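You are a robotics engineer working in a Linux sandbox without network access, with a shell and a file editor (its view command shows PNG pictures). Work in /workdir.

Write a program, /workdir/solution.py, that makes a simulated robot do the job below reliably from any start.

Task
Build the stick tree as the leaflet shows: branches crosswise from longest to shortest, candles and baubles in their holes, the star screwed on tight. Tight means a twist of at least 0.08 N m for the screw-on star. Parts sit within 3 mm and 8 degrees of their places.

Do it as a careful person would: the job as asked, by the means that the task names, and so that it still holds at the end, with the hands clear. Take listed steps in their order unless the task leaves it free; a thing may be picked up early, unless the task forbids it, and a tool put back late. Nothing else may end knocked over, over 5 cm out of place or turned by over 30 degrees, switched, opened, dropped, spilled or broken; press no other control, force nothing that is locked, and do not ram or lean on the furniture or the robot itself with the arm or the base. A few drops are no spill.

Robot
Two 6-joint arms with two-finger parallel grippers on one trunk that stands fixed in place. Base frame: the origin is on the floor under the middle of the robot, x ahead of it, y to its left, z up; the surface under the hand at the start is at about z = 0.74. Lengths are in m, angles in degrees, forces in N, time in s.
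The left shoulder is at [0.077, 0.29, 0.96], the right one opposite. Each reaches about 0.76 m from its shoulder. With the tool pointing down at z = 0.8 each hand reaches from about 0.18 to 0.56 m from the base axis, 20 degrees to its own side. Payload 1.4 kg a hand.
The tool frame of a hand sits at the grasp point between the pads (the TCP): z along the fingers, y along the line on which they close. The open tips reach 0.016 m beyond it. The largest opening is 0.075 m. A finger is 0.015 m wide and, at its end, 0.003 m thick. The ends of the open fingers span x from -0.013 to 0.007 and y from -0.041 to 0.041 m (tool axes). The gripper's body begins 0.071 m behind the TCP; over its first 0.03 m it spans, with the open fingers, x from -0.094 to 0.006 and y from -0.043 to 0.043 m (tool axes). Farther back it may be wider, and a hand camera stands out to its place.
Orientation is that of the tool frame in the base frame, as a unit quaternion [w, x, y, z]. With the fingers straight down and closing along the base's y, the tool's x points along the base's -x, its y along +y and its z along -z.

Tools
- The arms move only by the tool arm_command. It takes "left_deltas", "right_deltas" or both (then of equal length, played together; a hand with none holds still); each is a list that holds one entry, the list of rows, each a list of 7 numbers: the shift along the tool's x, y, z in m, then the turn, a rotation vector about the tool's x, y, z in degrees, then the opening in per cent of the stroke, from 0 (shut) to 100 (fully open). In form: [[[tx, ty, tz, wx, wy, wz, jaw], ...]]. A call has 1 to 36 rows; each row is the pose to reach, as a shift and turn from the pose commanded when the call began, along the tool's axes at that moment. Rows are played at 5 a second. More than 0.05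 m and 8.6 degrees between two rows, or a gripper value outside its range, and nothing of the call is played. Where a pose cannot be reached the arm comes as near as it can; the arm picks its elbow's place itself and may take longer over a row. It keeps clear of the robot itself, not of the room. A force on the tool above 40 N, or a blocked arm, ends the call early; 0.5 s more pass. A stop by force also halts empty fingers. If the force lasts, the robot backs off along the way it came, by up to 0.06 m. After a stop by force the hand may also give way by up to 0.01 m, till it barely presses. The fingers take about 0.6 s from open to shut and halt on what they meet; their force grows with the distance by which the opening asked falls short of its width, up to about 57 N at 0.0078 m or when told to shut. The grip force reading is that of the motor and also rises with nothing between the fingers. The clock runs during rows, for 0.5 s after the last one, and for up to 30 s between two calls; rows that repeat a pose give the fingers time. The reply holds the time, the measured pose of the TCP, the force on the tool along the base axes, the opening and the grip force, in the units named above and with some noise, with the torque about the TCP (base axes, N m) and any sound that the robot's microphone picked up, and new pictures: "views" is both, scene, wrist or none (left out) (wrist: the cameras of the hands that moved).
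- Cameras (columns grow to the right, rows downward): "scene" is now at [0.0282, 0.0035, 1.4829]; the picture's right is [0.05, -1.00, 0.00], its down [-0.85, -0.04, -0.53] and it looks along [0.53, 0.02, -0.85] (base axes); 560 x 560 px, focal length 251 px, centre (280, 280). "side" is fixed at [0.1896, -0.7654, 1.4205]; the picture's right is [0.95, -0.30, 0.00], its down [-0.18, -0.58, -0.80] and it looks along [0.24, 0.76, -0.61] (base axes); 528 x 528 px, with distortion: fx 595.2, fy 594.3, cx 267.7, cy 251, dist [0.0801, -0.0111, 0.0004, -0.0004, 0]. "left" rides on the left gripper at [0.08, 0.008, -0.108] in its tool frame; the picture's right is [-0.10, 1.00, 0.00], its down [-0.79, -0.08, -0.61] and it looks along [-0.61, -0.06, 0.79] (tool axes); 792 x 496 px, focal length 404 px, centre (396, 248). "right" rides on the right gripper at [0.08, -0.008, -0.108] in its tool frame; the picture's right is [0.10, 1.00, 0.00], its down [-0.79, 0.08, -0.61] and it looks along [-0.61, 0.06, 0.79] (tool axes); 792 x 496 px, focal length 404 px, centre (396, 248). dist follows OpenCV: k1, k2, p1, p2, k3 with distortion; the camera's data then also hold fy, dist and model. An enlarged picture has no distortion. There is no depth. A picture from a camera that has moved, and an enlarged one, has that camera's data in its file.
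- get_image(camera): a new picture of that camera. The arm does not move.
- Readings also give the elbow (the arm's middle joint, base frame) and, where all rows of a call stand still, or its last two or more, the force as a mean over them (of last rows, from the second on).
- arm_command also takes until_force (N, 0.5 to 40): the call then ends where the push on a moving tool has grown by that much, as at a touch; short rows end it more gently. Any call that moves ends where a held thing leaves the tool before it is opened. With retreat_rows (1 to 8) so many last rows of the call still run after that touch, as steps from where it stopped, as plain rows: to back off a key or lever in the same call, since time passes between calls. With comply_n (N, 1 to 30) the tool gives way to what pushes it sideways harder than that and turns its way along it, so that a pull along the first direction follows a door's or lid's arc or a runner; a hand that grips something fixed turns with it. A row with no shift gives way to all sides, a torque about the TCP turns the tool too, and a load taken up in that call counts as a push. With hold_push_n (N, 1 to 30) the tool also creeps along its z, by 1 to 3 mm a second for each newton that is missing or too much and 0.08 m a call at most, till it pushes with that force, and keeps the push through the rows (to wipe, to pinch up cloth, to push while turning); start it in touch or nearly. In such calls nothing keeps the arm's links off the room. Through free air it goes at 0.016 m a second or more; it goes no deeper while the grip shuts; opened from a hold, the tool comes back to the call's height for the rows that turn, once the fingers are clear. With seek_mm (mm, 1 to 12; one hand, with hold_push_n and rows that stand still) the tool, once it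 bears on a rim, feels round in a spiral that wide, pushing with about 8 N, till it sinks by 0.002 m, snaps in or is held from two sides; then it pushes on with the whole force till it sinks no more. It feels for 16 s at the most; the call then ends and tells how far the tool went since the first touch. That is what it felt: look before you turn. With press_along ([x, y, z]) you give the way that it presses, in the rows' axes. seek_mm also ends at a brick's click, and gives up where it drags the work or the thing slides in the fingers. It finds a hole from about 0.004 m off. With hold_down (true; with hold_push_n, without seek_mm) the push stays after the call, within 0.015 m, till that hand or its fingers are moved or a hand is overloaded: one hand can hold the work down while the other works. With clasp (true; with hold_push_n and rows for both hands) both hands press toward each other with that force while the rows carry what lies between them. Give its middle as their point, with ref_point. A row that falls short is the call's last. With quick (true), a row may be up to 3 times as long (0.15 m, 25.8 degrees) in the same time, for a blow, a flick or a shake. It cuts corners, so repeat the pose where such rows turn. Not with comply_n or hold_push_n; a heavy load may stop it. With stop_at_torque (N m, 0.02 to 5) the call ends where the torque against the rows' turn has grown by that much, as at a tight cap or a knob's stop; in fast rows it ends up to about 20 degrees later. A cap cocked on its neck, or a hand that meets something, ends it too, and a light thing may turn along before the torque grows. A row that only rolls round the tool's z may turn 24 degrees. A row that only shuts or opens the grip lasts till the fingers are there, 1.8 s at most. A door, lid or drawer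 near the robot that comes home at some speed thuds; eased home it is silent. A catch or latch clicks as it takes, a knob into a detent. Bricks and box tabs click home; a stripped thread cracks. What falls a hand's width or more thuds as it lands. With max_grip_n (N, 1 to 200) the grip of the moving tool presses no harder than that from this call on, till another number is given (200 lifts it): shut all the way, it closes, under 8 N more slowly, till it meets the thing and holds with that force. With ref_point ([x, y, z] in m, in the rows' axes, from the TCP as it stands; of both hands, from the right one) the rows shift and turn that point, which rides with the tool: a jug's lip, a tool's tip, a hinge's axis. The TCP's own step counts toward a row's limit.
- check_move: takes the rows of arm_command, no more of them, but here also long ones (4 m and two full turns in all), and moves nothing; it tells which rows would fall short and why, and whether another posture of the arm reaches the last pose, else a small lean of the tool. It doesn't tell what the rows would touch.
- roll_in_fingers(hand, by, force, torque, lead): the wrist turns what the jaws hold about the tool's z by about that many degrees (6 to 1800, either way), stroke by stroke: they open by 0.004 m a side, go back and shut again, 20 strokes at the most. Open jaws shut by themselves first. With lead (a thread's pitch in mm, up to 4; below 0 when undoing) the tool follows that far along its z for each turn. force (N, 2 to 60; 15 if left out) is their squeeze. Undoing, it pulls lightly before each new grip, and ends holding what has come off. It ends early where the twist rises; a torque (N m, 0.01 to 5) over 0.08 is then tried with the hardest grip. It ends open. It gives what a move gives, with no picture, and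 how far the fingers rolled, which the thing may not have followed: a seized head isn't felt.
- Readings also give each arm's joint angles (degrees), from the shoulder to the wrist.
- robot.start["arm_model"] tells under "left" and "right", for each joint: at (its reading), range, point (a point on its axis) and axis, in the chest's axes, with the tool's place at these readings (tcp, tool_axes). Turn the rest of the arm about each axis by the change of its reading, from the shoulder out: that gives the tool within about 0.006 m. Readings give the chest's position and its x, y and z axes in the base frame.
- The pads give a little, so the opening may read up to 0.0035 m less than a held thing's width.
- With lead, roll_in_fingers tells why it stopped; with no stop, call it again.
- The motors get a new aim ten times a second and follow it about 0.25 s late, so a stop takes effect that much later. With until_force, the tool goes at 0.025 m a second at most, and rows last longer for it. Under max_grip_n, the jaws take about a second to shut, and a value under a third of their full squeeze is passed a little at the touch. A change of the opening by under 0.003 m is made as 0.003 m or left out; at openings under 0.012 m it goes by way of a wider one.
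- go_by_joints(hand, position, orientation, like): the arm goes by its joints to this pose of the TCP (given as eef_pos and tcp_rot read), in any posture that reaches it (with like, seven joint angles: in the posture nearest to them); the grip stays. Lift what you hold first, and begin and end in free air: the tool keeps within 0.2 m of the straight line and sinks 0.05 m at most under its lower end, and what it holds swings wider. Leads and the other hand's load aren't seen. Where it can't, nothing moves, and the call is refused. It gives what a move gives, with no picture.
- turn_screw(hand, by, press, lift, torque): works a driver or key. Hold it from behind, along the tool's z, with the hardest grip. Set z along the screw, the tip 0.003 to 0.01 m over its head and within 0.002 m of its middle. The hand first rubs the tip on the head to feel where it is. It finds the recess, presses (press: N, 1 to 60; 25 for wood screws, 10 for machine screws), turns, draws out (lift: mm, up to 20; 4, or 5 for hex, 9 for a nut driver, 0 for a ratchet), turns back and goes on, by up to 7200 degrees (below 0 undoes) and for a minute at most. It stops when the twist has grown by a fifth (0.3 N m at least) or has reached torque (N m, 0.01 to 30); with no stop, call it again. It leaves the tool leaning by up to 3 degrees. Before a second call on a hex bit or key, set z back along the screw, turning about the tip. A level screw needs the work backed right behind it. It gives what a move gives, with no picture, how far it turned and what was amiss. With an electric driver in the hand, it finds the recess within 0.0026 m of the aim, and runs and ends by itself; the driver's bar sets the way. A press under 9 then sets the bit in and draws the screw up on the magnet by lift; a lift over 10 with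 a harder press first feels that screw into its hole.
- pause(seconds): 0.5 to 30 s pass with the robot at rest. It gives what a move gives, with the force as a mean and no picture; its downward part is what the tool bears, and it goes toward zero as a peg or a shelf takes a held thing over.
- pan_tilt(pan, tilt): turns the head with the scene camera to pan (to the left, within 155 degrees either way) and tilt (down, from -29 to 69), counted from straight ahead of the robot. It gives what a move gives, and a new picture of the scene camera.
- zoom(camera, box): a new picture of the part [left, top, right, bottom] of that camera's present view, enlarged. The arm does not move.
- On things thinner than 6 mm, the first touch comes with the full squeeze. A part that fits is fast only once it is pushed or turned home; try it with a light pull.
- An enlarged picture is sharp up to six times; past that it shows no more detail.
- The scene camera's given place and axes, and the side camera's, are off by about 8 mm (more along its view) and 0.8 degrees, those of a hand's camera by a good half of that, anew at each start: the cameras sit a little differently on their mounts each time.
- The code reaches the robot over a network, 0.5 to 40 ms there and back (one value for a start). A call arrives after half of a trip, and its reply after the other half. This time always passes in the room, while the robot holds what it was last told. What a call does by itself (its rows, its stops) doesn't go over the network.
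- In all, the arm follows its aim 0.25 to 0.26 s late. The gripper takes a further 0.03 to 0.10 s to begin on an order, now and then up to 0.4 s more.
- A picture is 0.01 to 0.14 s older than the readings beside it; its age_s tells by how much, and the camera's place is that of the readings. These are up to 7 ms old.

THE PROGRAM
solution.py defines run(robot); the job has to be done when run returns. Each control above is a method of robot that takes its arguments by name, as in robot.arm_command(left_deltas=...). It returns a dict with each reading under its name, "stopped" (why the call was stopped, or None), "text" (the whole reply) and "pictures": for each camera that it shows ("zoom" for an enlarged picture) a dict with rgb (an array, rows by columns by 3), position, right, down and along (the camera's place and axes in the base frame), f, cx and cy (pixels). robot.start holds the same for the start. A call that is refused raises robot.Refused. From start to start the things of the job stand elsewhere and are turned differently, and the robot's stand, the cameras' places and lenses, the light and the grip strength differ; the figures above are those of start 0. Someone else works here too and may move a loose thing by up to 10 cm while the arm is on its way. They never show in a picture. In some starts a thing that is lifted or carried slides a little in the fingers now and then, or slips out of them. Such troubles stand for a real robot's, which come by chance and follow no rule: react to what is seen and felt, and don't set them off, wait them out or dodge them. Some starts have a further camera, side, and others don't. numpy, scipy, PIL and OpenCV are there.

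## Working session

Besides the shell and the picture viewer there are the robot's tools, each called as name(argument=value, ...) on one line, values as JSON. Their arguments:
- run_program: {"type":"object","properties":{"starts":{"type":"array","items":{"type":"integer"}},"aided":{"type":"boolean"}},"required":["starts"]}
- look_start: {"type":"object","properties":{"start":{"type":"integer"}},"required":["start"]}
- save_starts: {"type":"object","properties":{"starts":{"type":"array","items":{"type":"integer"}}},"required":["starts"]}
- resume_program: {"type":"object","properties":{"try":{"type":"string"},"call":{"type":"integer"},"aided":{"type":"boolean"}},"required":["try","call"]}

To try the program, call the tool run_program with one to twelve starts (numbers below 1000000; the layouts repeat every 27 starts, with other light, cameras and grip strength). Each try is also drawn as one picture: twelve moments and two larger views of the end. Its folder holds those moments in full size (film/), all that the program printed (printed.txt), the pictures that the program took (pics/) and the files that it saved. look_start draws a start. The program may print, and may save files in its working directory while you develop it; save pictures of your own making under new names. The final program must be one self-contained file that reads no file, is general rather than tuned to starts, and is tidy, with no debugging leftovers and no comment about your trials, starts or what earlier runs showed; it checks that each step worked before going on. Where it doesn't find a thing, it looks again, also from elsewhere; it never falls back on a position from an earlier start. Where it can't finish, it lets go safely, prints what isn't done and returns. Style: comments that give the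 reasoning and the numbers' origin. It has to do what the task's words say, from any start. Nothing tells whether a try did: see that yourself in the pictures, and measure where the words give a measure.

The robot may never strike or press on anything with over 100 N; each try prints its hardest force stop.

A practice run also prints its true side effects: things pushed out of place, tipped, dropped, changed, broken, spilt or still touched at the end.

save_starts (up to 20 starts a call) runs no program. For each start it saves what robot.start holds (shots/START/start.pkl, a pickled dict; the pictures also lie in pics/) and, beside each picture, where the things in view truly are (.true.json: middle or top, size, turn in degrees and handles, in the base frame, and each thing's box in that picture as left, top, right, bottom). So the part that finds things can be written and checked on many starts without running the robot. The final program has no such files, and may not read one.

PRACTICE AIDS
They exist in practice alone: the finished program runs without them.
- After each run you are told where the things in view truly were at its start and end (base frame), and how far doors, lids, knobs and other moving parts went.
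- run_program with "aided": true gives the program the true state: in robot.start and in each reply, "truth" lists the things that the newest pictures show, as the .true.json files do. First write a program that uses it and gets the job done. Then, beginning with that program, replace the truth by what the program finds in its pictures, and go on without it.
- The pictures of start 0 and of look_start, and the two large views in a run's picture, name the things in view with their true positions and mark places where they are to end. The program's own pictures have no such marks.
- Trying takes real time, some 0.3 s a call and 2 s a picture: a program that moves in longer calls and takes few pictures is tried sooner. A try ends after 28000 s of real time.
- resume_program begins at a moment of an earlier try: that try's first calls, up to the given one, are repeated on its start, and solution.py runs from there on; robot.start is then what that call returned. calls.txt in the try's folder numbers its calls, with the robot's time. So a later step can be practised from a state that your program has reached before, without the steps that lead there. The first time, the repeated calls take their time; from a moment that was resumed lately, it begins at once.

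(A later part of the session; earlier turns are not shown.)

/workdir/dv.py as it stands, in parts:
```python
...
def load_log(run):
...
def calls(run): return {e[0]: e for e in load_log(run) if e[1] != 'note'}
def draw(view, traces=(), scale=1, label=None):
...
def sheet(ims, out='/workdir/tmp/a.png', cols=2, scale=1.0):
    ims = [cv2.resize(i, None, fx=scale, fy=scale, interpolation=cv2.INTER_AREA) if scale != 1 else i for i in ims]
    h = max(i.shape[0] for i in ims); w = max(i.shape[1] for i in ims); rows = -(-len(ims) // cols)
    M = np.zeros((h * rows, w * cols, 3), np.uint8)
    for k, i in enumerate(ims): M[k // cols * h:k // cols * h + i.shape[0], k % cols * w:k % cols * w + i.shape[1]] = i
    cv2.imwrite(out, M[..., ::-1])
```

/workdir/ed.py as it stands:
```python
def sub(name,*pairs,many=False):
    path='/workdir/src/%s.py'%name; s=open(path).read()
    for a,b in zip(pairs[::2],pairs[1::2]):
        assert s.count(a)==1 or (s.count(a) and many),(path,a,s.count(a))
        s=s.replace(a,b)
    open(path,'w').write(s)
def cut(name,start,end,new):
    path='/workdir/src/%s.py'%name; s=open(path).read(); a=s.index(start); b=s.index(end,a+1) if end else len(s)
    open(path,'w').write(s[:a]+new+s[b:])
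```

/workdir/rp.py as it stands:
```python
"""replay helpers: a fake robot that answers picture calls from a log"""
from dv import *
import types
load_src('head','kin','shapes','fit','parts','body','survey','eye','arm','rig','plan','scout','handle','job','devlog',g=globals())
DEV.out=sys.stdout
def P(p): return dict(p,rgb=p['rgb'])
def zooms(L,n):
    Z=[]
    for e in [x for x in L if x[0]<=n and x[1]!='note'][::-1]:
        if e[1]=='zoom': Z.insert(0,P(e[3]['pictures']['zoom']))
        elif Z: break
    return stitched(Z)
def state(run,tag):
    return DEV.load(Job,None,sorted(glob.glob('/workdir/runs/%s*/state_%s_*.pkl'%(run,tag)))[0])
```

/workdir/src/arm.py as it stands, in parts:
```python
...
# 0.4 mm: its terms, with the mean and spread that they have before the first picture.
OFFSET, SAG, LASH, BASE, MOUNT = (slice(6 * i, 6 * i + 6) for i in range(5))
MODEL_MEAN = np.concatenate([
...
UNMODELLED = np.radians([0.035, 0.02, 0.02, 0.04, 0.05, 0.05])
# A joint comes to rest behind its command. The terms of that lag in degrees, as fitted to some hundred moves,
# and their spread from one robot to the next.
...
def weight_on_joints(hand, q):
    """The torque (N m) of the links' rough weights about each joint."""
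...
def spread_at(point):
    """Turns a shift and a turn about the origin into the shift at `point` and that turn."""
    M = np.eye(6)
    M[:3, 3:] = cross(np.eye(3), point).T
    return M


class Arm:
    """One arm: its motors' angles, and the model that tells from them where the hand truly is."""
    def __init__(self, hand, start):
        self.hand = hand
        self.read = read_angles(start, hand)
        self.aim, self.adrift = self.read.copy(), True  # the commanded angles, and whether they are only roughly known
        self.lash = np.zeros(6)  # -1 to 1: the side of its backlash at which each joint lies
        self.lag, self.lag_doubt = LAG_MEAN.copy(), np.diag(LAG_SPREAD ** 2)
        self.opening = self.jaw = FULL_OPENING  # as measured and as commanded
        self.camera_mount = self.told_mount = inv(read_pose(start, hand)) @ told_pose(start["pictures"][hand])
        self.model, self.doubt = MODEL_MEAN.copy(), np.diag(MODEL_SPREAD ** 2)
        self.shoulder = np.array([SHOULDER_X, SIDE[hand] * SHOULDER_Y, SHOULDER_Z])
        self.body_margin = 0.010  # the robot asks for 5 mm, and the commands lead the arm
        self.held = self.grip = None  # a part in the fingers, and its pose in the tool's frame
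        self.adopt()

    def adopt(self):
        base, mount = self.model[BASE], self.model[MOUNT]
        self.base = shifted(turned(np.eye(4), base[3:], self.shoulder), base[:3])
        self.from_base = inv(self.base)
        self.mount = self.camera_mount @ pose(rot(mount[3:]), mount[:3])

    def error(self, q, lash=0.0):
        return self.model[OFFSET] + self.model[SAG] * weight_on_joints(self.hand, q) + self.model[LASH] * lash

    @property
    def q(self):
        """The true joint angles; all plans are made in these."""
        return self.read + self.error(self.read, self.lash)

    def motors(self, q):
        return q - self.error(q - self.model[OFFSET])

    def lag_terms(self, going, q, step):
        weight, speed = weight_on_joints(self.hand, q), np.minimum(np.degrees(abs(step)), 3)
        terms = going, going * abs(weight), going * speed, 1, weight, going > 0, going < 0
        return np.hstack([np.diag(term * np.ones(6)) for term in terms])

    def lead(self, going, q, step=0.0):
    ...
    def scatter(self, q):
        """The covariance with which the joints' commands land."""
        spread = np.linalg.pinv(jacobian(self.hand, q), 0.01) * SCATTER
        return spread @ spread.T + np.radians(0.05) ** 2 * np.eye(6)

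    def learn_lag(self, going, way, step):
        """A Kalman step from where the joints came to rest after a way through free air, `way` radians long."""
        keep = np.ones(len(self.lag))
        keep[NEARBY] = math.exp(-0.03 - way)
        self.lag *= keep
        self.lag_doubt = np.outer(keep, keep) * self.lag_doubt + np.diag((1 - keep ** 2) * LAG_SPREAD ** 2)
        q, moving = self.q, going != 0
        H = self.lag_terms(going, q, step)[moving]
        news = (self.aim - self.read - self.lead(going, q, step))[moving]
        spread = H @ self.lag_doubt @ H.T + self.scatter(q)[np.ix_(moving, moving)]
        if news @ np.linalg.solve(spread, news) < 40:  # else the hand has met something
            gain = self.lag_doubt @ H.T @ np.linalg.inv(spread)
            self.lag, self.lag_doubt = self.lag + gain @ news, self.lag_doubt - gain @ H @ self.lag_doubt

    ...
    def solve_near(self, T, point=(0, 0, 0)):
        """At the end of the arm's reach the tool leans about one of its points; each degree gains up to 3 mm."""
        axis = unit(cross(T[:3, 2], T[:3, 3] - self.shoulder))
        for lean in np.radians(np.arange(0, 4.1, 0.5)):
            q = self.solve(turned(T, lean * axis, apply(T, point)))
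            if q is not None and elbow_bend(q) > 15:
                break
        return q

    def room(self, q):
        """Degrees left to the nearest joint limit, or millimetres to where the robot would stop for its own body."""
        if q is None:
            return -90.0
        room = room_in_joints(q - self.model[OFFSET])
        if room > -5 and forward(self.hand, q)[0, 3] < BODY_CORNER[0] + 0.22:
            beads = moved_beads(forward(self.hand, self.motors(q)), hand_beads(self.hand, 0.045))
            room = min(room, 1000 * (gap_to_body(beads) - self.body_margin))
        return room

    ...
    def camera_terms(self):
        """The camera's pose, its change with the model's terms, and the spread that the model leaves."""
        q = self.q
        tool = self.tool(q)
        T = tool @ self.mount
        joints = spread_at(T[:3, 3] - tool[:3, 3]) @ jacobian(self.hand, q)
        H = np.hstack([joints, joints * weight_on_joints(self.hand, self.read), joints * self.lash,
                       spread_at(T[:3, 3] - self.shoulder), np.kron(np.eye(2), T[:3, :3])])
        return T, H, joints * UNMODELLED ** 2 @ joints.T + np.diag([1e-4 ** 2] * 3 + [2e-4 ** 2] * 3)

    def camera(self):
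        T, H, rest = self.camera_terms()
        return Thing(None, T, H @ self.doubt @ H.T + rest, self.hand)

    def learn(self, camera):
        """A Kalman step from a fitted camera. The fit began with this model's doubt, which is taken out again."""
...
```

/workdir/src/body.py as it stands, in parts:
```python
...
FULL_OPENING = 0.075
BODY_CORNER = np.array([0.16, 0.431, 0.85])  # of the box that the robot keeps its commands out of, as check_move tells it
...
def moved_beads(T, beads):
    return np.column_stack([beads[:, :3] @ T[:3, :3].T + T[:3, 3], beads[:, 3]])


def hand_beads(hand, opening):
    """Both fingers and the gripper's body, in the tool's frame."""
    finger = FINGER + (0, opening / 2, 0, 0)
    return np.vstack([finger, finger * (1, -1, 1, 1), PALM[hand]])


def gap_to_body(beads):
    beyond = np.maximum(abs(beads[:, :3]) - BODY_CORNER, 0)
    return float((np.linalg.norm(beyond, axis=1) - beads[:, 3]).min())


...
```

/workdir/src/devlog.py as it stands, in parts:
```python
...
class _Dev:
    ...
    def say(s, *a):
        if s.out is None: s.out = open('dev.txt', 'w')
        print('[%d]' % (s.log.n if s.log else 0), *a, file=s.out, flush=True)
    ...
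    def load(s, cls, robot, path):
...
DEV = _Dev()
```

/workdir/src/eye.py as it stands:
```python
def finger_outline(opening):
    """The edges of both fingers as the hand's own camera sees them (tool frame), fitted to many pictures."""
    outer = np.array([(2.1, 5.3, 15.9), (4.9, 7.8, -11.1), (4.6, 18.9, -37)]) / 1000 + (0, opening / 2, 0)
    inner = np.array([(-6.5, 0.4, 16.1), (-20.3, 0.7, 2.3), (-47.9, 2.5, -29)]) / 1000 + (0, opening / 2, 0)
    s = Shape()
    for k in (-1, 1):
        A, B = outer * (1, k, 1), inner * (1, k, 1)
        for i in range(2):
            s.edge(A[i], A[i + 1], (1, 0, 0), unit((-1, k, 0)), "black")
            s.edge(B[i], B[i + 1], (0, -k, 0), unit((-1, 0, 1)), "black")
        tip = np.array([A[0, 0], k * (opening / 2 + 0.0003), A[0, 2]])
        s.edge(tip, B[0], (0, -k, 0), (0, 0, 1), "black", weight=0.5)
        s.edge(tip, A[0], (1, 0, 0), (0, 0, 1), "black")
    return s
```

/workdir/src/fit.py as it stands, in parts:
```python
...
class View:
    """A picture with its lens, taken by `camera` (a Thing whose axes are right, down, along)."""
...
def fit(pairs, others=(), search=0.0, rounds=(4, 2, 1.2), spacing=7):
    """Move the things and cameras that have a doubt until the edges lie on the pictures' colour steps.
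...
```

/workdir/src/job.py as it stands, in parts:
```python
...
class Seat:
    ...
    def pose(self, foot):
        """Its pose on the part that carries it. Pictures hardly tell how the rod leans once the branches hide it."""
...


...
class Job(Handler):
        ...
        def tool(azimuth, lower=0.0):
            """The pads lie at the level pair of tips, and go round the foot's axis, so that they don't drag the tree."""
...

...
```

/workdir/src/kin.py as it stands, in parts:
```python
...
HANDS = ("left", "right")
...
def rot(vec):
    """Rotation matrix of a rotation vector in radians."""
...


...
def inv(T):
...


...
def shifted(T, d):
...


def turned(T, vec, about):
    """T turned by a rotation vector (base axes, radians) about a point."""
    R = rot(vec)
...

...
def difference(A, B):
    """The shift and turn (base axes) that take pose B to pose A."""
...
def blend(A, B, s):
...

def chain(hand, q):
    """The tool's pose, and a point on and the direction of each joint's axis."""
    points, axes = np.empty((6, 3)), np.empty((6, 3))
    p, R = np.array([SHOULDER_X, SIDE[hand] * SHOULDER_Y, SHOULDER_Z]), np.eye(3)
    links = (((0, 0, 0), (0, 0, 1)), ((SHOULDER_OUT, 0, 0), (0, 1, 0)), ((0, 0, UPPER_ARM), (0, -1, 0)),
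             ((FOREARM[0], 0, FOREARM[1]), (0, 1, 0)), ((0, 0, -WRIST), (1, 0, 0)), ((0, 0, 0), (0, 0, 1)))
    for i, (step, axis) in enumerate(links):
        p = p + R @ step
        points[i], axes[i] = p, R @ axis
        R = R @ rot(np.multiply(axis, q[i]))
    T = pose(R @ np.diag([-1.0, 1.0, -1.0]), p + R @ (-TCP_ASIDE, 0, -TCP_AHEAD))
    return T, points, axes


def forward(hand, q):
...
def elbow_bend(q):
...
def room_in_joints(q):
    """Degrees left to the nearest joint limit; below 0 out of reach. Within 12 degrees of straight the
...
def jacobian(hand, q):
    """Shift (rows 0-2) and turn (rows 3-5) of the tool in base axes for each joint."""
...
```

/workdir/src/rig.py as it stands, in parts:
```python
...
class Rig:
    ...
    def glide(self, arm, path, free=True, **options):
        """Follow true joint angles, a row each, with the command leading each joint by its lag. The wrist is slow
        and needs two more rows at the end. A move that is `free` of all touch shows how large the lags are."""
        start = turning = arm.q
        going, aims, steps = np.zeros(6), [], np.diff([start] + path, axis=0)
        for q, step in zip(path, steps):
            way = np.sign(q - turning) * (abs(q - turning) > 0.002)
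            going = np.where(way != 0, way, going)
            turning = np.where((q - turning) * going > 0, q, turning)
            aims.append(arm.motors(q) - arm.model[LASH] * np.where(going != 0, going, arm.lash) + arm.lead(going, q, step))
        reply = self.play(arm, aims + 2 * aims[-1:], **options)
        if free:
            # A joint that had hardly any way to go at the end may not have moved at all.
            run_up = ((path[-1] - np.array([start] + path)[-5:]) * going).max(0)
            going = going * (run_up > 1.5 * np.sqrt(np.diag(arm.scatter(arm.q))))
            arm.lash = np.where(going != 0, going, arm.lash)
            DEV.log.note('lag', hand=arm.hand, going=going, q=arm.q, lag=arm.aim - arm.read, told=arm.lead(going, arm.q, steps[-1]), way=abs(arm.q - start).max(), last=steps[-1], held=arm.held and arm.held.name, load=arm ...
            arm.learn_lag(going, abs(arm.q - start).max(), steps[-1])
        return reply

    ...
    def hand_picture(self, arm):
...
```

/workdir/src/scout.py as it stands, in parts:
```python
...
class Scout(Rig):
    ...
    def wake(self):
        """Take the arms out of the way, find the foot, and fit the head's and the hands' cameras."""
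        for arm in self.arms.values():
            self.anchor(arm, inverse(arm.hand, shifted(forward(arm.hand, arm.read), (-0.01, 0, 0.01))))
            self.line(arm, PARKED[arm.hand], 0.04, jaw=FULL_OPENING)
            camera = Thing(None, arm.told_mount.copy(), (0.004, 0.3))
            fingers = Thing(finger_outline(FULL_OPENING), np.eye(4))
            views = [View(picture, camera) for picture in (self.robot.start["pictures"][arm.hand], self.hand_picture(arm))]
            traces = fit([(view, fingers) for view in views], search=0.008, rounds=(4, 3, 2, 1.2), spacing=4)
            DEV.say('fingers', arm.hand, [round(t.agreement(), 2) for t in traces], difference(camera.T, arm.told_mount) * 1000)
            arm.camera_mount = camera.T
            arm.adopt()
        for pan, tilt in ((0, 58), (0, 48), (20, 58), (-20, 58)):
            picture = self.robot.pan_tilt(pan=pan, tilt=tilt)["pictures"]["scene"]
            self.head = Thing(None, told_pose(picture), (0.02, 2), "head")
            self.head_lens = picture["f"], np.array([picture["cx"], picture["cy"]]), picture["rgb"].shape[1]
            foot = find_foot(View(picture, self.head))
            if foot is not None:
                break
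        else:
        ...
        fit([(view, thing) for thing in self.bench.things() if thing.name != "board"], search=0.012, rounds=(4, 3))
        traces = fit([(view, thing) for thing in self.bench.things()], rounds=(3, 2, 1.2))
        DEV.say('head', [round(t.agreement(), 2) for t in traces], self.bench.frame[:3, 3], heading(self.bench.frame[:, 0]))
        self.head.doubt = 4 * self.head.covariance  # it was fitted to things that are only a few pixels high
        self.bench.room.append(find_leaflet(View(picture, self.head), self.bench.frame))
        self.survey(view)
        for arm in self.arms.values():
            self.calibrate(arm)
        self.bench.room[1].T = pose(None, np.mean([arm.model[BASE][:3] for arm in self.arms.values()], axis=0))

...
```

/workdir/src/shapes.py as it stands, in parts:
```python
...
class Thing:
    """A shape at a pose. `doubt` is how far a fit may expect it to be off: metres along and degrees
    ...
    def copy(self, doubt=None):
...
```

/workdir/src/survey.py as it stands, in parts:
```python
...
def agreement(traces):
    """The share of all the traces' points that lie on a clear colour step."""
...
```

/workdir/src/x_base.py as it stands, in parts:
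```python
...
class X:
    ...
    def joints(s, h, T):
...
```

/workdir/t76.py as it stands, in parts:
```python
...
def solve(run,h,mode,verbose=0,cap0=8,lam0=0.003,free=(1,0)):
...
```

```bash
cd /workdir && cat > e1.py <<'EOF'
from ed import *
cut('arm','OFFSET, SAG, LASH, BASE, MOUNT =','# A joint comes to rest behind','''OFFSET, SAG, LASH, BASE, MOUNT, FRAME = (slice(6 * i, 6 * i + 6) for i in range(6))
MODEL_MEAN = np.concatenate([
    np.radians([0, 0.25, -0.1, 0, 0, 0]),                      # zero of each joint
    np.radians([0, 0.04, 0.02, 0.38, 1.0, 0.3]),               # its give for each N m of weight
    np.radians([-0.17, -0.06, -0.02, -0.04, -0.07, -0.06]),    # half its backlash
    [0, 0, -0.0015], np.radians([0, -0.8, 0]),                 # a shift and tilt about the shoulder that the joints share
    [0.0001, -0.0006, -0.0007], np.radians([-0.14, 0, 0]),     # the camera on the hand, beyond its fit to the fingers
    np.zeros(6)])                                              # the robot against the table, as the head's camera has that
MODEL_SPREAD = np.concatenate([
    np.radians([1.0, 0.6, 0.7, 2.2, 2.0, 2.5]), np.radians([0.001, 0.03, 0.06, 0.12, 0.5, 0.3]),
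    np.radians([0.02, 0.02, 0.02, 0.02, 0.03, 0.02]), [0.002, 0.0025, 0.0025], np.radians([0.2, 0.3, 0.3]),
    [0.0004] * 3, np.radians([0.12] * 3), [0.011, 0.011, 0.001], np.radians([0.02, 0.02, 0.9])])
MODEL_TIES = np.eye(36)  # that shift and tilt make up for a part of the joints' wrong zeros
MODEL_TIES[BASE, OFFSET][(0, 2, 5, 5), (3, 3, 0, 4)] = 0.235, -0.057, -1, -0.25
MOST_SHARE = np.radians(8.5)  # no joint takes more of them, which tells where the elbow is nearly straight
UNMODELLED = np.radians([0.05, 0.03, 0.03, 0.055, 0.07, 0.07])
''')
sub('arm','self.model, self.doubt = MODEL_MEAN.copy(), np.diag(MODEL_SPREAD ** 2)','self.model, self.doubt = MODEL_MEAN.copy(), MODEL_TIES * MODEL_SPREAD ** 2 @ MODEL_TIES.T')
cut('arm','    def adopt(self):','    @property\n    def q','''    def adopt(self):
        frame, mount = self.model[FRAME], self.model[MOUNT]
        self.base = shifted(turned(np.eye(4), frame[3:], self.shoulder), frame[:3])
        self.from_base = inv(self.base)
        self.mount = self.camera_mount @ pose(rot(mount[3:]), mount[:3])

    def shares(self, read):
        """Each joint's share of the model's BASE terms, and its change with them."""
        J = jacobian(self.hand, read)
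        rates = np.linalg.solve(J.T @ J + 0.005 ** 2 * np.eye(6), J.T @ spread_at(forward(self.hand, read)[:3, 3] - self.shoulder))
        shares = rates @ self.model[BASE]
        most = abs(shares).argmax()
        if abs(shares[most]) < MOST_SHARE:
            return shares, rates
        scale = MOST_SHARE / abs(shares[most])
        return scale * shares, scale * (rates - np.outer(shares, rates[most]) / shares[most])

    def error(self, read, lash=0.0):
        return (self.model[OFFSET] + self.model[SAG] * weight_on_joints(self.hand, read) + self.model[LASH] * lash
                + self.shares(read)[0])

''')
sub('arm','''    def motors(self, q):
        return q - self.error(q - self.model[OFFSET])
''','''    def motors(self, q, rounds=5):
        read = q - self.model[OFFSET]
        for _ in range(rounds):
            read = q - self.error(read)
        return read
''','''        if room > -5 and forward(self.hand, q)[0, 3] < BODY_CORNER[0] + 0.22:
            beads = moved_beads(forward(self.hand, self.motors(q)), hand_beads(self.hand, 0.045))
            room = min(room, 1000 * (gap_to_body(beads) - self.body_margin))
''','''        if room > -5 and (room < 15 or forward(self.hand, q)[0, 3] < BODY_CORNER[0] + 0.22):
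            read = self.motors(q, 1)
            beads = moved_beads(forward(self.hand, read), hand_beads(self.hand, 0.045))
            room = min(room_in_joints(read), elbow_bend(q) - 12, 1000 * (gap_to_body(beads) - self.body_margin))
''','''            if q is not None and elbow_bend(q) > 15:
''','''            if q is not None and min(elbow_bend(q), elbow_bend(self.motors(q, 1))) > 15:
''')
cut('arm','        H = np.hstack([joints, joints * weight','    def camera(self)','''        shares, rates = self.shares(self.read)
        H = np.hstack([joints, joints * weight_on_joints(self.hand, self.read), joints * self.lash, joints @ rates,
                       np.kron(np.eye(2), T[:3, :3]), spread_at(T[:3, 3] - self.shoulder)])
        rest = np.diag(UNMODELLED ** 2) + 0.05 ** 2 * np.outer(shares, shares)
        return T, H, joints @ rest @ joints.T + np.diag([1e-4 ** 2] * 3 + [2e-4 ** 2] * 3)

''')
sub('scout','self.bench.room[1].T = pose(None, np.mean([arm.model[BASE][:3] for arm in self.arms.values()], axis=0))','self.bench.room[1].T = blend(*(arm.base for arm in self.arms.values()), 0.5)')
sub('rig','''        start = turning = arm.q
        going, aims, steps = np.zeros(6), [], np.diff([start] + path, axis=0)
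''','''        start, *path = map(arm.motors, [arm.q] + path)
        turning, going, aims, steps = start, np.zeros(6), [], np.diff([start] + path, axis=0)
''','aims.append(arm.motors(q) - arm.model[LASH]','aims.append(q - arm.model[LASH]','np.diag(arm.scatter(arm.q))))\n            arm.lash','np.diag(arm.scatter(arm.read))))\n            arm.lash',
'arm.learn_lag(going, abs(arm.q - start).max(), steps[-1])','arm.learn_lag(going, abs(arm.read - start).max(), steps[-1])')
sub('arm','q, moving = self.q, going != 0','q, moving = self.read, going != 0')
import re
s=open('src/rig.py').read(); s=re.sub(r" +DEV.log.note\('lag'.*\n","",s); open('src/rig.py','w').write(s)
sub('kin','''def chain(hand, q):
    """The tool's pose, and a point on and the direction of each joint's axis."""
''','''def chain(hand, q):
    """The tool's pose, and a point on and the direction of each joint's axis."""
    return known_chain(hand, tuple(q))


@lru_cache(maxsize=16)
def known_chain(hand, q):
''')
EOF
python e1.py; grep -n "chain(\|forward(" src/{body,plan,scout,handle,job,rig}.py | head -30
cat > t80.py <<'EOF'
"""EKF replay on clean camera poses"""
from rp import *
for run in ('025_start2','025_start9','025_start0','025_start18'):
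    D0=pickle.load(open('tmp/cams_%s.pkl'%run,'rb'))
    for h in HANDS:
        a=state(run,'awake').arms[h]; D=[o for o in D0 if o['hand']==h and o['score']>0.78 and o['pts']>150]
        sp=MODEL_SPREAD.copy()
        if run[-1]=='9' and h=='right': sp[MOUNT]*=12
        a.model,a.doubt=MODEL_MEAN.copy(),MODEL_TIES*sp**2@MODEL_TIES.T; a.adopt(); E=[];X=[]
        for o in D:
            a.read,a.lash=o['read'],o['lash']; c=a.camera(); r=difference(o['T'],c.T); S=c.doubt+o['cov']; X.append(r@np.linalg.solve(S,r))
            E.append(np.linalg.norm((o['T']@inv(a.mount))[:3,3]-a.tool()[:3,3])*1000)
            K=c.doubt@np.linalg.inv(S); d=K@r; c.T=pose(rot(d[3:])@c.T[:3,:3],c.T[:3,3]+d[:3]); c.covariance=c.doubt-K@c.doubt; a.learn(c)
        E=np.array(E);X=np.array(X); k=np.argsort(-E[6:])[:3]+6
        print(run[4:],h,len(D),'first',E[:6].round(1),'later',np.percentile(E[6:],[50,90,100]).round(1),'chi',np.percentile(X,[50,90,100]).round(),[(D[i]['n'],round(elbow_bend(D[i]['read']))) for i in k],'B',(a.model[BASE]*1000).round(0),'F',(a.model[FRAME][[0,1,2,5]]*1000).round(1))
EOF
export OMP_NUM_THREADS=1; python t80.py
```

```text
src/body.py:56:    T, points, axes = chain(hand, q)
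src/scout.py:18:            self.anchor(arm, inverse(arm.hand, shifted(forward(arm.hand, arm.read), (-0.01, 0, 0.01))))
src/rig.py:40:        T = forward(arm.hand, np.clip(aim, JOINT_LOW + 0.01, JOINT_HIGH - 0.01))
src/rig.py:51:            far, turn = gap(forward(arm.hand, last), forward(arm.hand, aim))
src/rig.py:56:            back, deltas, path = inv(forward(arm.hand, arm.aim)), [], [arm.read]
src/rig.py:59:                D = back @ forward(arm.hand, aim)
start2 left 69 first [7.2 2.7 2.  1.  0.7 1. ] later [1.3 2.5 6.9] chi [ 6. 19. 28.] [(348, 27), (498, 72), (844, 47)] B [ 19.   1.  -5.  -1. -12.  35.] F [-3.2 -9.3 -0.6  6.1]
start2 right 64 first [12.2  4.2  1.4  1.4  0.6  0.6] later [1.  1.9 3.1] chi [   7.   15. 1227.] [(959, 32), (685, 87), (127, 49)] B [ -0.  -3.  -1.  -5. -16.  -6.] F [  2.2 -11.4  -0.2   7.4]
start9 left 24 first [14.2  1.9  2.4  0.6  0.3  0.3] later [0.8 1.6 2.4] chi [ 3.  9. 19.] [(168, 23), (211, 57), (361, 62)] B [ -5.   2.  -0.   4. -20.   9.] F [-9.1  4.8  0.1 -4.4]
start9 right 50 first [12.2  7.2  1.8  0.9  0.5  0.8] later [0.7 1.2 1.7] chi [4. 8. 9.] [(65, 18), (311, 53), (216, 55)] B [  1.   1.  -1.  -0. -14.  -6.] F [-17.6   4.4  -0.   -5. ]
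start0 left 73 first [10.7  2.5  0.6  0.9  1.3  0.2] later [0.9 1.6 3.3] chi [ 5. 18. 44.] [(560, 6), (678, 85), (121, 48)] B [ 10.   3.  -4.   2. -22.   6.] F [  6.8 -10.8   0.6  -7.5]
start0 right 50 first [10.   2.   0.8  0.4  0.7  0.8] later [0.8 1.4 2.3] chi [  3.   7. 270.] [(1165, 83), (144, 52), (444, 37)] B [ -9.  -0.   2.   3. -13.   6.] F [ 6.3 -9.2 -0.   1.1]
start18 left 61 first [16.2  0.9  0.5  1.3  1.3  0.5] later [0.8 1.3 2.3] chi [ 4.  9. 15.] [(812, 132), (875, 48), (418, 71)] B [-12.   0.   1.  -0. -10.  -9.] F [-6.2 -4.8 -0.2 -0. ]
start18 right 58 first [10.2  1.4  0.8  0.5  0.5  0.8] later [0.8 1.5 3.1] chi [ 4. 13. 81.] [(106, 23), (561, 29), (405, 80)] B [ 10.   3.  -4.   1. -12.   8.] F [-6.4 -6.9  0.5 -2.4]
```

```bash
cd /workdir && export OMP_NUM_THREADS=1; sed -i 's/^        print(run\[4:\],h,len(D),.*/        j=X.argmax(); print(run[4:],h,j,D[j]["n"],X[j].round(),E[j].round(1),D[j]["score"],D[j]["pts"],D[j]["held"],np.degrees(D[j]["read"]).round(),(difference(D[j]["T"],D[j]["used"])*1000).round(1))/' t80.py; python t80.py; grep -h fingers runs/02[345]*/dev.txt | cut -c1-140
cat > t81.py <<'EOF'
from rp import *
C=calls('025_start9'); L=load_log('025_start9'); st=L[0][3]; ims=[]
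for h in HANDS:
    a=Arm(h,dict(st,pictures={c:P(p) for c,p in st['pictures'].items()}))
    k=min(i for i in C if i>0 and h in (C[i][3].get('pictures') or {}))
    camera = Thing(None, a.told_mount.copy(), (0.004, 0.3)); fingers = Thing(finger_outline(FULL_OPENING), np.eye(4))
    views=[View(P(p),camera) for p in (st['pictures'][h],C[k][3]['pictures'][h])]
    tr=fit([(view, fingers) for view in views], search=0.008, rounds=(4, 3, 2, 1.2), spacing=4)
    print(h,agreement(tr),difference(camera.T,a.told_mount)*1000)
    if h=='right': ims+=[draw(v,[t],1.0,k) for v,t in zip(views,tr)]
sheet(ims,cols=1)
EOF
python t81.py
```

```text
start2 left 41 500 28.0 2.1 0.887699777382278 202 None [ -5.  27. -19. -89.   2.   0.] [ -1.9   0.   -3.4  -0.1 -20.    0.2]
start2 right 48 959 1227.0 3.1 0.8009796118558894 190 None [ 10.  61.  44. -18.  -1. 113.] [ -7.6  -0.2   1.8   1.9 -43.9   4.1]
start9 left 2 18 19.0 2.4 0.814287072010707 364 None [-39.  43.  25. -28.  25.  66.] [  6.1  15.4  12.4 -42.3  37.3 -30.6]
start9 right 39 300 9.0 0.7 0.9651299727133541 591 None [  3.  43.  26. -17.  -1.  85.] [-0.6  0.8  1.  -2.2 -1.3 -1.4]
start0 left 57 678 44.0 3.2 0.8614320458178539 176 None [-16.  35.  -9. -44.   5. -90.] [ -4.1   0.5   2.1   6.9 -13.5   5. ]
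start0 right 48 1165 270.0 2.3 0.8265264280566469 471 bauble [ 20.  17.  -7. -57.  40.  44.] [  2.3   1.3   4.6 -25.4  -0.6  10.6]
start18 left 44 875 15.0 2.3 0.9732645640846427 166 bauble [-18.  57.  28. -65.   1.   1.] [-2.6 -1.2  0.5  6.9 -6.1  9.4]
start18 right 26 402 81.0 1.3 0.8716777073767561 497 None [ 11.  64.  62. -26.  56.  64.] [ -4.1  -2.9   1.6 -12.   -1.7  -7. ]
[3] fingers left [0.96, 0.98] [ 1.7704  3.6921  0.2073 -0.5361  1.5424 -6.2691]
[6] fingers right [0.98, 0.95] [-0.7901  2.4158 -2.1403 -2.1891 -2.4522  0.7014]
[3] fingers left [0.93, 0.97] [-0.5541 -2.7756 -3.5365 -6.2124 -0.0682  2.4569]
[6] fingers right [0.95, 0.98] [ 0.4053 -0.3242  0.4744  2.0936  1.9074  0.1625]
[3] fingers left [0.95, 0.95] [-1.9845 -2.2102 -0.2656 -5.8029 -1.7362  1.8758]
[6] fingers right [0.97, 0.96] [ 6.8957  1.8888 -2.7076 -2.7704  0.6736 -1.1877]
[259] TROUBLE the branch 5 slipped out of the fingers
[318] TROUBLE the branch 6 slipped out of the fingers
[380] TROUBLE the branch 7 sits badly in the fingers
[404] TROUBLE the fingers do not get round the branch 7
[3] fingers left [0.96, 0.96] [ 0.981   0.3009  4.2354  4.9262 -7.3193 -4.1138]
[6] fingers right [0.61, 0.62] [ -5.4713   2.1819   5.0241 -21.3703  20.1665   1.007 ]
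[3] fingers left [0.96, 0.98] [ 1.7737  3.7053  0.2171 -0.5048  1.4572 -6.1895]
[6] fingers right [0.98, 0.95] [-0.8131  2.4028 -2.1624 -2.2385 -2.1681  0.6419]
[655] TROUBLE the bauble sits badly in the fingers
[1260] TROUBLE the fingers missed the star
[1273] TROUBLE the fingers missed the star
[1288] TROUBLE the fingers missed the star
[1303] TROUBLE the fingers missed the star
[1319] TROUBLE the fingers missed the star
[1334] TROUBLE the fingers missed the star
[1349] TROUBLE the fingers missed the star
[1365] TROUBLE the fingers missed the star
[3] fingers left [0.95, 0.94] [-1.9886 -2.1995 -0.2598 -5.774  -1.7201  1.9418]
[6] fingers right [0.97, 0.96] [ 6.8796  1.8573 -2.7173 -2.8545  0.8406 -1.3763]
[872] TROUBLE the bauble sits badly in the fingers
[3] fingers left [0.97, 0.95] [ 4.4035 -2.8507 -9.1967  1.7021  3.2681 -2.0208]
[6] fingers right [0.96, 0.95] [ 3.3812  2.692  -1.1412 -1.3389  5.8852  0.9614]
[852] TROUBLE the bauble sits badly in the fingers
[3] fingers left [0.96, 0.96] [ 0.9987  0.3137  4.245   4.9539 -7.5395 -4.0276]
[6] fingers right [0.6, 0.6] [ -5.4518   2.2941   5.0874 -20.8245  19.9209   1.6573]
left 0.9602194825808207 [ 0.9803  0.3121  4.2302  4.975  -7.3001 -4.0558]
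right 0.6315169430993222 [ -5.5274   2.1534   5.0995 -21.3683  20.3398   0.903 ]
```

View /workdir/tmp/a.png

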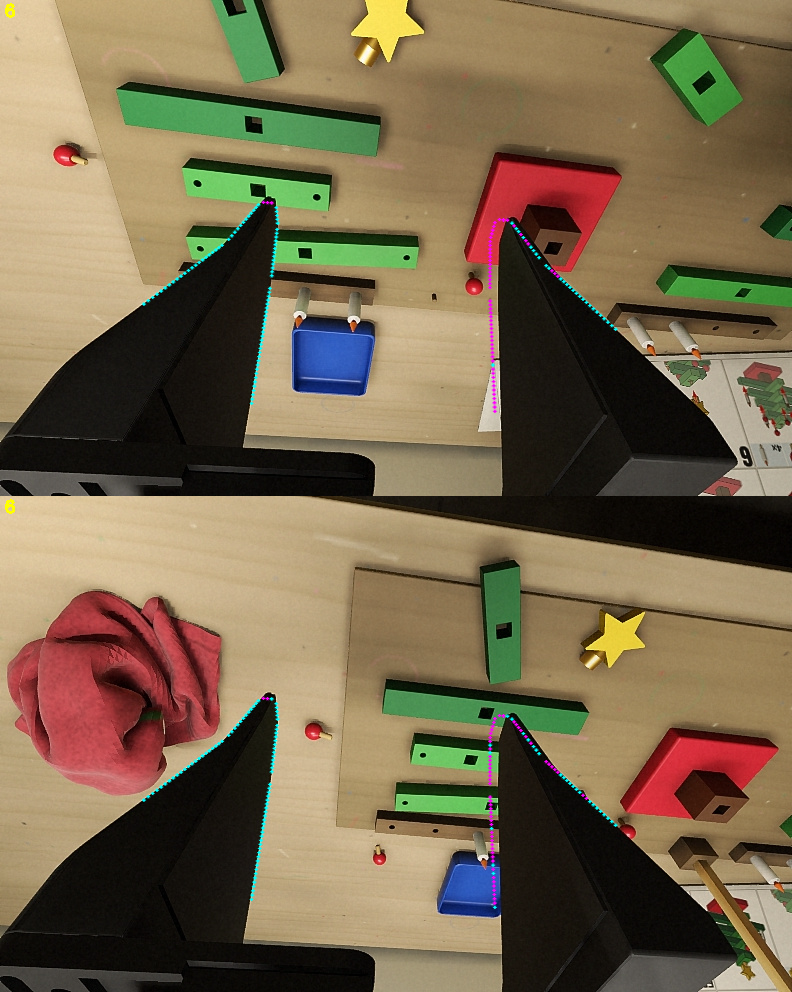

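```bash
cd /workdir && export OMP_NUM_THREADS=1; cat > e2.py <<'EOF'
from ed import *
s=open('src/eye.py').read()
s+='''

def fit_mount(pictures, told):
    """A hand camera's pose in the tool's frame, from the open fingers in its pictures. The told pose is least sure
    along the view, so the fit starts from several distances."""
    fingers, found = Thing(finger_outline(FULL_OPENING), np.eye(4)), []
    for along in (0, 0.005, -0.005, 0.01, -0.01, 0.016, -0.016):
        camera = Thing(None, shifted(told, along * told[:3, 2]), (0.005, 0.3))
        traces = fit([(View(picture, camera), fingers) for picture in pictures], (), 0.012, (4, 3, 2, 1.2), 4)
        found.append((agreement(traces), camera.T))
    DEV.say('fingers', np.round([f[0] for f in found], 2), difference(max(found, key=lambda f: f[0])[1], told) * 1000)
    return max(found, key=lambda f: f[0])[1]
'''
open('src/eye.py','w').write(s)
cut('scout','            camera = Thing(None, arm.told_mount.copy()','            arm.adopt()','''            arm.camera_mount = fit_mount([self.robot.start["pictures"][arm.hand], self.hand_picture(arm)], arm.told_mount)
''')
EOF
python e2.py; cat > t82.py <<'EOF'
from rp import *
for f in sorted(glob.glob('shots/*/start.pkl'),key=lambda f:int(f.split('/')[1])):
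    st=pickle.load(open(f,'rb'))
    for h in HANDS:
        a=Arm(h,st); print(f.split('/')[1],h[0],end=' '); fit_mount([st['pictures'][h]],a.told_mount)
EOF
python t82.py | sed 's/\[0\] fingers//' | awk '{gsub(/ +/," ");print}' | cut -c1-110 | awk 'NR%1==0' > tmp/fm.txt; python - <<'EOF'
import re
for l in open('/workdir/tmp/fm.txt'):
    v=[float(x) for x in re.findall(r'\[([^\]]*)\]',l)[0].split()]
    if max(v)<0.9 or v[0]<0.85: print(l.strip())
print(len(open('/workdir/tmp/fm.txt').readlines()))
EOF
cat src/parts.py
```

```text
9 r [0.76 0.97 0.57 0.97 0.57 0.97 0.55] [-6.4624 3.3865 11.367 0.3426 6.1967 1.6876]
62
# ---------------------------------------------------------------- the kit
# Sizes are measured from enlarged pictures of the parts. Each part's z is its upright direction.

BRANCH_LENGTHS = (0.250, 0.225, 0.200, 0.175, 0.150, 0.125, 0.100, 0.075)
BRANCH_WIDTH, BRANCH_HEIGHT, SQUARE_HOLE = 0.028, 0.020, 0.013
ORNAMENT_ON = {0: "candle", 1: "candle", 4: "bauble", 5: "bauble"}  # by the branch's level, as on the leaflet
ROUND_HOLE, HOLE_FROM_END = 0.0067, 0.011
SOCKET_TOP, SOCKET_DEPTH, BOARD_HEIGHT = 0.060, 0.040, 0.009
ROD_WIDTH, ROD_SHAFT, ROD_NECK, ROD_LENGTH = 0.012, 0.198, 0.202, 0.212
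STEM_WIDTH, STEM_LENGTH, CHAMFER = 0.006, 0.013, 0.0013
CANDLE_WIDTH, CANDLE_TOP, FLAME_TOP = 0.013, 0.0485, 0.064
BALL_RADIUS, BALL_CENTRE = 0.0095, 0.0217
STAR_OUTER, STAR_INNER, STAR_TIP, STAR_THICKNESS, STAR_CENTRE = 0.0282, 0.0139, 0.0015, 0.012, 0.034
STAR_SPAN, STAR_TIPS = 0.0548, 0.0427  # across the level pair of tips, and their height over the sleeve's mouth
SLEEVE_WIDTH, SLEEVE_SLIDE, STAR_SEAT = 0.016, 0.0042, 0.0014  # its way over the stud to the thread; its last height over the top branch
RACK_HEIGHT, RACK_HOLES = 0.0147, (-0.0825, -0.0275, 0.0275, 0.0825)


def foot_shape():
    s = Shape().prism(oblong(0.114), 0, 0.020, "red", radius=0.003, low_weight=0.3)
    s.prism(oblong(0.0378), 0.020, SOCKET_TOP, "brown", low="seam", radius=0.0003)
    s.hole(oblong(0.0131), SOCKET_TOP, "brown")
    return s.box((0.114, 0.114), 0, 0.020).box((0.0378, 0.0378), 0.020, SOCKET_TOP)


def block_shape(x, y, height, holes=()):
    s = Shape().prism(oblong(x, y), 0, height, "brown", low_weight=0.3).box((x, y), 0, height)
    for at in holes:
        s.hole(circle(ROUND_HOLE, (0, at)), height, "brown")
    return s


def rod_shape():
    s = Shape().prism(oblong(ROD_WIDTH), 0.002, ROD_SHAFT, "wood")
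    s.prism(oblong(0.75 * ROD_WIDTH), 0, 0.002, "any", taper=1 / 0.75, high=None)
    s.prism(oblong(ROD_WIDTH), ROD_SHAFT, ROD_NECK, "wood", taper=0.75, low=None)
    s.prism(circle(0.006), ROD_NECK, ROD_LENGTH - 0.0013, "brass", smooth=True, low=None, high=None)
    s.prism(circle(0.006), ROD_LENGTH - 0.0013, ROD_LENGTH, "brass", taper=0.6, smooth=True, low=None)
    return s.box((ROD_WIDTH, ROD_WIDTH), 0, ROD_NECK).post(0.006, ROD_NECK, ROD_LENGTH)


def branch_shape(level):
    length = BRANCH_LENGTHS[level]
    s = Shape().prism(oblong(length, BRANCH_WIDTH), -BRANCH_HEIGHT / 2, BRANCH_HEIGHT / 2, "green", radius=0.0004,
                      end_weight=3)  # only the ends tell the branches apart
    for up in (1, -1):
        s.hole(oblong(SQUARE_HOLE), up * BRANCH_HEIGHT / 2, "green", up, weight=3)
    for end in (-1, 1) if level in ORNAMENT_ON else ():
        s.hole(circle(ROUND_HOLE, (end * (length / 2 - HOLE_FROM_END), 0)), BRANCH_HEIGHT / 2, "green")
    s.length = length
    return s.box((length, BRANCH_WIDTH), -BRANCH_HEIGHT / 2, BRANCH_HEIGHT / 2)


def stem_shape():
    s = Shape().prism(circle(STEM_WIDTH), CHAMFER, STEM_LENGTH, "wood", smooth=True, low=None, high=None)
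    s.prism(circle(STEM_WIDTH / 1.5), 0, CHAMFER, "wood", taper=1.5, smooth=True, high=None)
    return s.post(STEM_WIDTH, 0, STEM_LENGTH)


def candle_shape():
    s = stem_shape().prism(circle(CANDLE_WIDTH), STEM_LENGTH, CANDLE_TOP, "white", smooth=True)
    s.prism(circle(0.0045), CANDLE_TOP, 0.054, "flame", taper=1.5, smooth=True, low=None, high=None)
    s.prism(circle(0.0068), 0.054, FLAME_TOP, "flame", taper=0.25, smooth=True, low=None, high=None)
    return s.post(CANDLE_WIDTH, STEM_LENGTH, CANDLE_TOP).post(0.007, CANDLE_TOP, FLAME_TOP)


def bauble_shape():
    s = stem_shape().ball((0, 0, BALL_CENTRE), BALL_RADIUS, "red")
    return s.post(2 * BALL_RADIUS, BALL_CENTRE - BALL_RADIUS, BALL_CENTRE + BALL_RADIUS)


def star_shape():
    """The star stands in its x-z plane, on the mouth of its sleeve."""
    frame, half = pose(rot([np.pi / 2, 0, 0]), (0, 0, STAR_CENTRE)), STAR_THICKNESS / 2
    arms = [pose(rot_z(90 + 72 * i)) for i in range(5)]
    notch = STAR_INNER * np.array([math.cos(math.pi / 5), math.sin(math.pi / 5), 0])
    ray = np.array([(STAR_OUTER, -STAR_TIP / 2, 0), (STAR_OUTER, STAR_TIP / 2, 0), notch])
    outline = np.vstack([apply(arm, ray) for arm in arms])[:, :2]
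    s = Shape().prism(outline, -half, half, "yellow", convex=False, frame=frame)
    for arm in arms:
        s.lump(apply(frame @ arm, [p + z * UP for p in (*ray, notch * (1, -1, 1), -notch * (1, 0, 0)) for z in (-half, half)]))
        s.box((0.018, 0.014), -half, half, (0.009, 0), frame @ arm).box((0.01, 0.006), -half, half, (0.023, 0), frame @ arm)
    s.prism(circle(SLEEVE_WIDTH), 0, 0.014, "brass", smooth=True, high=None)
    s.prism(circle(SLEEVE_WIDTH), 0.014, 0.021, "brass", taper=0.55, smooth=True, low=None, high=None)
    return s.hole(circle(0.0063), 0, "brass", -1).post(SLEEVE_WIDTH, 0, 0.02)


SHAPES = {"foot": foot_shape(), "rod": rod_shape(), "candle": candle_shape(), "bauble": bauble_shape(), "star": star_shape()}
SHAPES.update({f"branch {i + 1}": branch_shape(i) for i in range(len(BRANCH_LENGTHS))})

# How far a fit may move a part (m along, degrees about the base axes): one that was just found, one that
# stands in a hole, and one that was measured before.
FOUND = ((0.01, 0.01, 0.004), (6, 6, 10))
FOUND_LYING = ((0.01, 0.01, 0.001), (2, 2, 10))
SEATED = ((0.001, 0.001, 0.0005), (1, 1, 2))
NUDGED = (0.001, 1)
TOUCHED = ((0.002, 0.002, 0.001), (1.5, 1.5, 2.5))  # the play in the holes lets the parts of the tree shift so far
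DRIFT = (0.0003, 0.3)  # added after each look, so that old pictures fade
FLAT_DRIFT = ((0.0003, 0.0003, 0.00001), (0.002, 0.002, 0.3))
SLID = ((0.002, 0.002, 0.0001), (0.02, 0.02, 1.5))  # the foot, once the tree has been touched


def part(name, T, doubt=FOUND):
    return Thing(SHAPES[name], T, doubt, name)


LYING = rot([0, np.pi / 2, 0])  # lays a part's upright direction along x


def resting(name):
    """A turn in which a part rests on a level top, and how high its origin is then."""
    tilt = np.radians(72)  # a bauble lies on its ball and the end of its stem
    return {"rod": (LYING, ROD_WIDTH / 2), "candle": (LYING, CANDLE_WIDTH / 2),
            "bauble": (rot([0, tilt, 0]), BALL_RADIUS - BALL_CENTRE * math.cos(tilt)),
            "star": (LYING @ rot_z(90), SLEEVE_WIDTH / 2)}.get(name, (np.eye(3), BRANCH_HEIGHT / 2))


def fixtures(frame):
    """The rod's holder, the racks and the board, in the frame of the place where the foot is set out."""
    def at(x, y):
        return frame @ pose(None, (x, y, 0))

    rack = block_shape(0.027, 0.205, RACK_HEIGHT, RACK_HOLES)
    board = Shape().prism(oblong(0.319, 0.800), -BOARD_HEIGHT, 0, "wood", low=None).box((0.319, 0.800), -0.03, 0)
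    return [Thing(block_shape(0.032, 0.036, 0.0297), at(0.125, 0.075), name="holder"),
            Thing(rack, at(0.1233, 0.2477), name="rack"), Thing(rack, at(0.1233, -0.2477), name="rack"),
            Thing(board, at(-0.0105, 0), name="board")]


def surroundings(frame):
    """What the arms have to keep off besides the kit: the table, the peg, the tray and the walls."""
    s = Shape().box((1.2, 3.0), -0.3, -BOARD_HEIGHT, (0.385, 0)).post(0.006, -0.003, 0.009, (0.123, -0.075))
    s.box((0.13, 0.11), -0.02, 0.02, (0.25, -0.185))
    s.box((0.2, 3.0), 0, 1.0, (0.57, 0)).box((3.0, 0.2), -0.5, 1.0, (0, 0.75))
    return Thing(s, frame, name="room")


def leaflet_card(T):
    """The leaflet is an A3 card that leans back by 30 degrees. T is the middle of its lower edge."""
    face = pose(rot([0, np.radians(-60), 0]))
    s = Shape().box((0.3, 0.43), -0.12, 0.004, (0.15, 0), face)
    s.lump([*apply(face, [(0, -0.21, 0), (0.297, -0.21, 0), (0.297, 0.21, 0), (0, 0.21, 0)]), (0.16, -0.21, 0), (0.16, 0.21, 0)])
    return Thing(s, T, name="leaflet")


def robot_stand():
    """The plate that the arms stand on, and the post of the head."""
    s = Shape().box((0.26, 0.94), 0.82, 0.895, (0.035, 0)).post(0.09, 0.85, 1.6).post(0.2, 1.4, 1.62, (0.02, 0))
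    s.lump(list(itertools.product((-0.095, 0.168), (-0.47, 0.47), (0.82, 0.895))))
    return Thing(s, np.eye(4), name="stand")
```

```bash
cd /workdir && export OMP_NUM_THREADS=1; cat > t83.py <<'EOF'
from rp import *
import json
def tl(r):
    T=r.get('truth') or []
    if isinstance(T,dict): T=T.get('things') or [t for v in T.values() for t in (v['things'] if isinstance(v,dict) else v)]
    return T
for run,lo,hi in (('025_start2',600,1100),('025_start18',700,1200),('025_start0',560,1250),('025_start9',0,400)):
    L=load_log(run); last={}
    print(run)
    for e in L:
        if e[1]=='note' or not (lo<=e[0]<=hi or e[0]==0): continue
        for t in tl(e[3]):
            if 'bauble' in t['name'] and t['centre'][2]<0.772:
                v=np.array([*t['centre'],t['tilt']/3000]); k=t['name']
                if k not in last or abs(v-last[k]).max()>0.004: print('  ',e[0],'t',e[3].get('time_s'),k,t['centre'],t['tilt'],t['yaw']); last[k]=v
EOF
python t83.py | cut -c1-100 | head -70
```

```text
025_start2
   0 t 0.0 wooden bauble [0.542, 0.404, 0.757] 75 66.0
   0 t 0.0 wooden bauble [0.61, -0.18, 0.755] 0 -12.0
   0 t 0.0 wooden bauble [0.38, 0.218, 0.764] 0 -91.0
   600 t 940.4 wooden bauble [0.538, 0.405, 0.757] 75 66.0
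   600 t 940.4 wooden bauble [0.61, -0.18, 0.755] 0 -12.0
   600 t 940.4 wooden bauble [0.38, 0.218, 0.764] 0 -91.0
   601 t 941.9 wooden bauble [0.538, 0.405, 0.757] 75 66.0
   601 t 941.9 wooden bauble [0.61, -0.18, 0.755] 0 -12.0
   601 t 941.9 wooden bauble [0.38, 0.218, 0.764] 0 -91.0
   602 t 943.5 wooden bauble [0.538, 0.405, 0.757] 75 66.0
   602 t 943.5 wooden bauble [0.61, -0.18, 0.755] 0 -12.0
   602 t 943.5 wooden bauble [0.38, 0.218, 0.764] 0 -91.0
   603 t None wooden bauble [0.538, 0.405, 0.757] 75 66.0
   603 t None wooden bauble [0.61, -0.18, 0.755] 0 -12.0
   603 t None wooden bauble [0.38, 0.218, 0.764] 0 -91.0
   604 t None wooden bauble [0.538, 0.405, 0.757] 75 66.0
   604 t None wooden bauble [0.61, -0.18, 0.755] 0 -12.0
   604 t None wooden bauble [0.38, 0.218, 0.764] 0 -91.0
   605 t 945.7 wooden bauble [0.538, 0.405, 0.757] 75 66.0
   605 t 945.7 wooden bauble [0.61, -0.18, 0.755] 0 -12.0
   605 t 945.7 wooden bauble [0.38, 0.218, 0.764] 0 -91.0
   606 t 947.3 wooden bauble [0.538, 0.405, 0.757] 75 66.0
   606 t 947.3 wooden bauble [0.61, -0.18, 0.755] 0 -12.0
   606 t 947.3 wooden bauble [0.38, 0.218, 0.764] 0 -91.0
   607 t 948.9 wooden bauble [0.538, 0.405, 0.757] 75 66.0
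   607 t 948.9 wooden bauble [0.61, -0.18, 0.755] 0 -12.0
   607 t 948.9 wooden bauble [0.38, 0.218, 0.764] 0 -91.0
   608 t None wooden bauble [0.538, 0.405, 0.757] 75 66.0
   608 t None wooden bauble [0.61, -0.18, 0.755] 0 -12.0
   608 t None wooden bauble [0.38, 0.218, 0.764] 0 -91.0
   609 t None wooden bauble [0.538, 0.405, 0.757] 75 66.0
   609 t None wooden bauble [0.61, -0.18, 0.755] 0 -12.0
   609 t None wooden bauble [0.38, 0.218, 0.764] 0 -91.0
   610 t 951.1 wooden bauble [0.538, 0.405, 0.757] 75 66.0
   610 t 951.1 wooden bauble [0.61, -0.18, 0.755] 0 -12.0
   610 t 951.1 wooden bauble [0.38, 0.218, 0.764] 0 -91.0
   611 t 952.8 wooden bauble [0.538, 0.405, 0.757] 75 66.0
   611 t 952.8 wooden bauble [0.61, -0.18, 0.755] 0 -12.0
   611 t 952.8 wooden bauble [0.38, 0.218, 0.764] 0 -91.0
   612 t 954.4 wooden bauble [0.538, 0.405, 0.757] 75 66.0
   612 t 954.4 wooden bauble [0.61, -0.18, 0.755] 0 -12.0
   612 t 954.4 wooden bauble [0.38, 0.218, 0.764] 0 -91.0
   613 t None wooden bauble [0.538, 0.405, 0.757] 75 66.0
   613 t None wooden bauble [0.61, -0.18, 0.755] 0 -12.0
   613 t None wooden bauble [0.38, 0.218, 0.764] 0 -91.0
   614 t None wooden bauble [0.538, 0.405, 0.757] 75 66.0
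   614 t None wooden bauble [0.61, -0.18, 0.755] 0 -12.0
   614 t None wooden bauble [0.38, 0.218, 0.764] 0 -91.0
   615 t 956.8 wooden bauble [0.538, 0.405, 0.757] 75 66.0
   615 t 956.8 wooden bauble [0.61, -0.18, 0.755] 0 -12.0
   615 t 956.8 wooden bauble [0.38, 0.218, 0.764] 0 -91.0
   616 t 958.5 wooden bauble [0.538, 0.405, 0.757] 75 66.0
   616 t 958.5 wooden bauble [0.61, -0.18, 0.755] 0 -12.0
   616 t 958.5 wooden bauble [0.38, 0.218, 0.764] 0 -91.0
   617 t 960.2 wooden bauble [0.538, 0.405, 0.757] 75 66.0
   617 t 960.2 wooden bauble [0.61, -0.18, 0.755] 0 -12.0
   617 t 960.2 wooden bauble [0.38, 0.218, 0.764] 0 -91.0
   618 t 961.5 wooden bauble [0.538, 0.405, 0.757] 75 66.0
   618 t 961.5 wooden bauble [0.61, -0.18, 0.755] 0 -12.0
   618 t 961.5 wooden bauble [0.38, 0.218, 0.764] 0 -91.0
   619 t None wooden bauble [0.538, 0.405, 0.757] 75 66.0
   619 t None wooden bauble [0.61, -0.18, 0.755] 0 -12.0
   619 t None wooden bauble [0.38, 0.218, 0.764] 0 -91.0
   620 t None wooden bauble [0.538, 0.405, 0.757] 75 66.0
   620 t None wooden bauble [0.61, -0.18, 0.755] 0 -12.0
   620 t None wooden bauble [0.38, 0.218, 0.764] 0 -91.0
   621 t 963.6 wooden bauble [0.538, 0.405, 0.757] 75 66.0
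   621 t 963.6 wooden bauble [0.61, -0.18, 0.755] 0 -12.0
   621 t 963.6 wooden bauble [0.38, 0.218, 0.764] 0 -91.0Traceback (most recent call last):
  File "/workdir/t83.py", line 15, in <module>
    if k not in last or abs(v-last[k]).max()>0.004: print('  ',e[0],'t',e[3].get('time_s'),k,t['centre'],t['tilt'],t['yaw']); last[k]=v
                                                    ~~~~~^^^^^^^^^^^^^^^^^^^^^^^^^^^^^^^^^^^^^^^^^^^^^^^^^^^^^^^^^^^^^^^^^^^
BrokenPipeError: [Errno 32] Broken pipe
```

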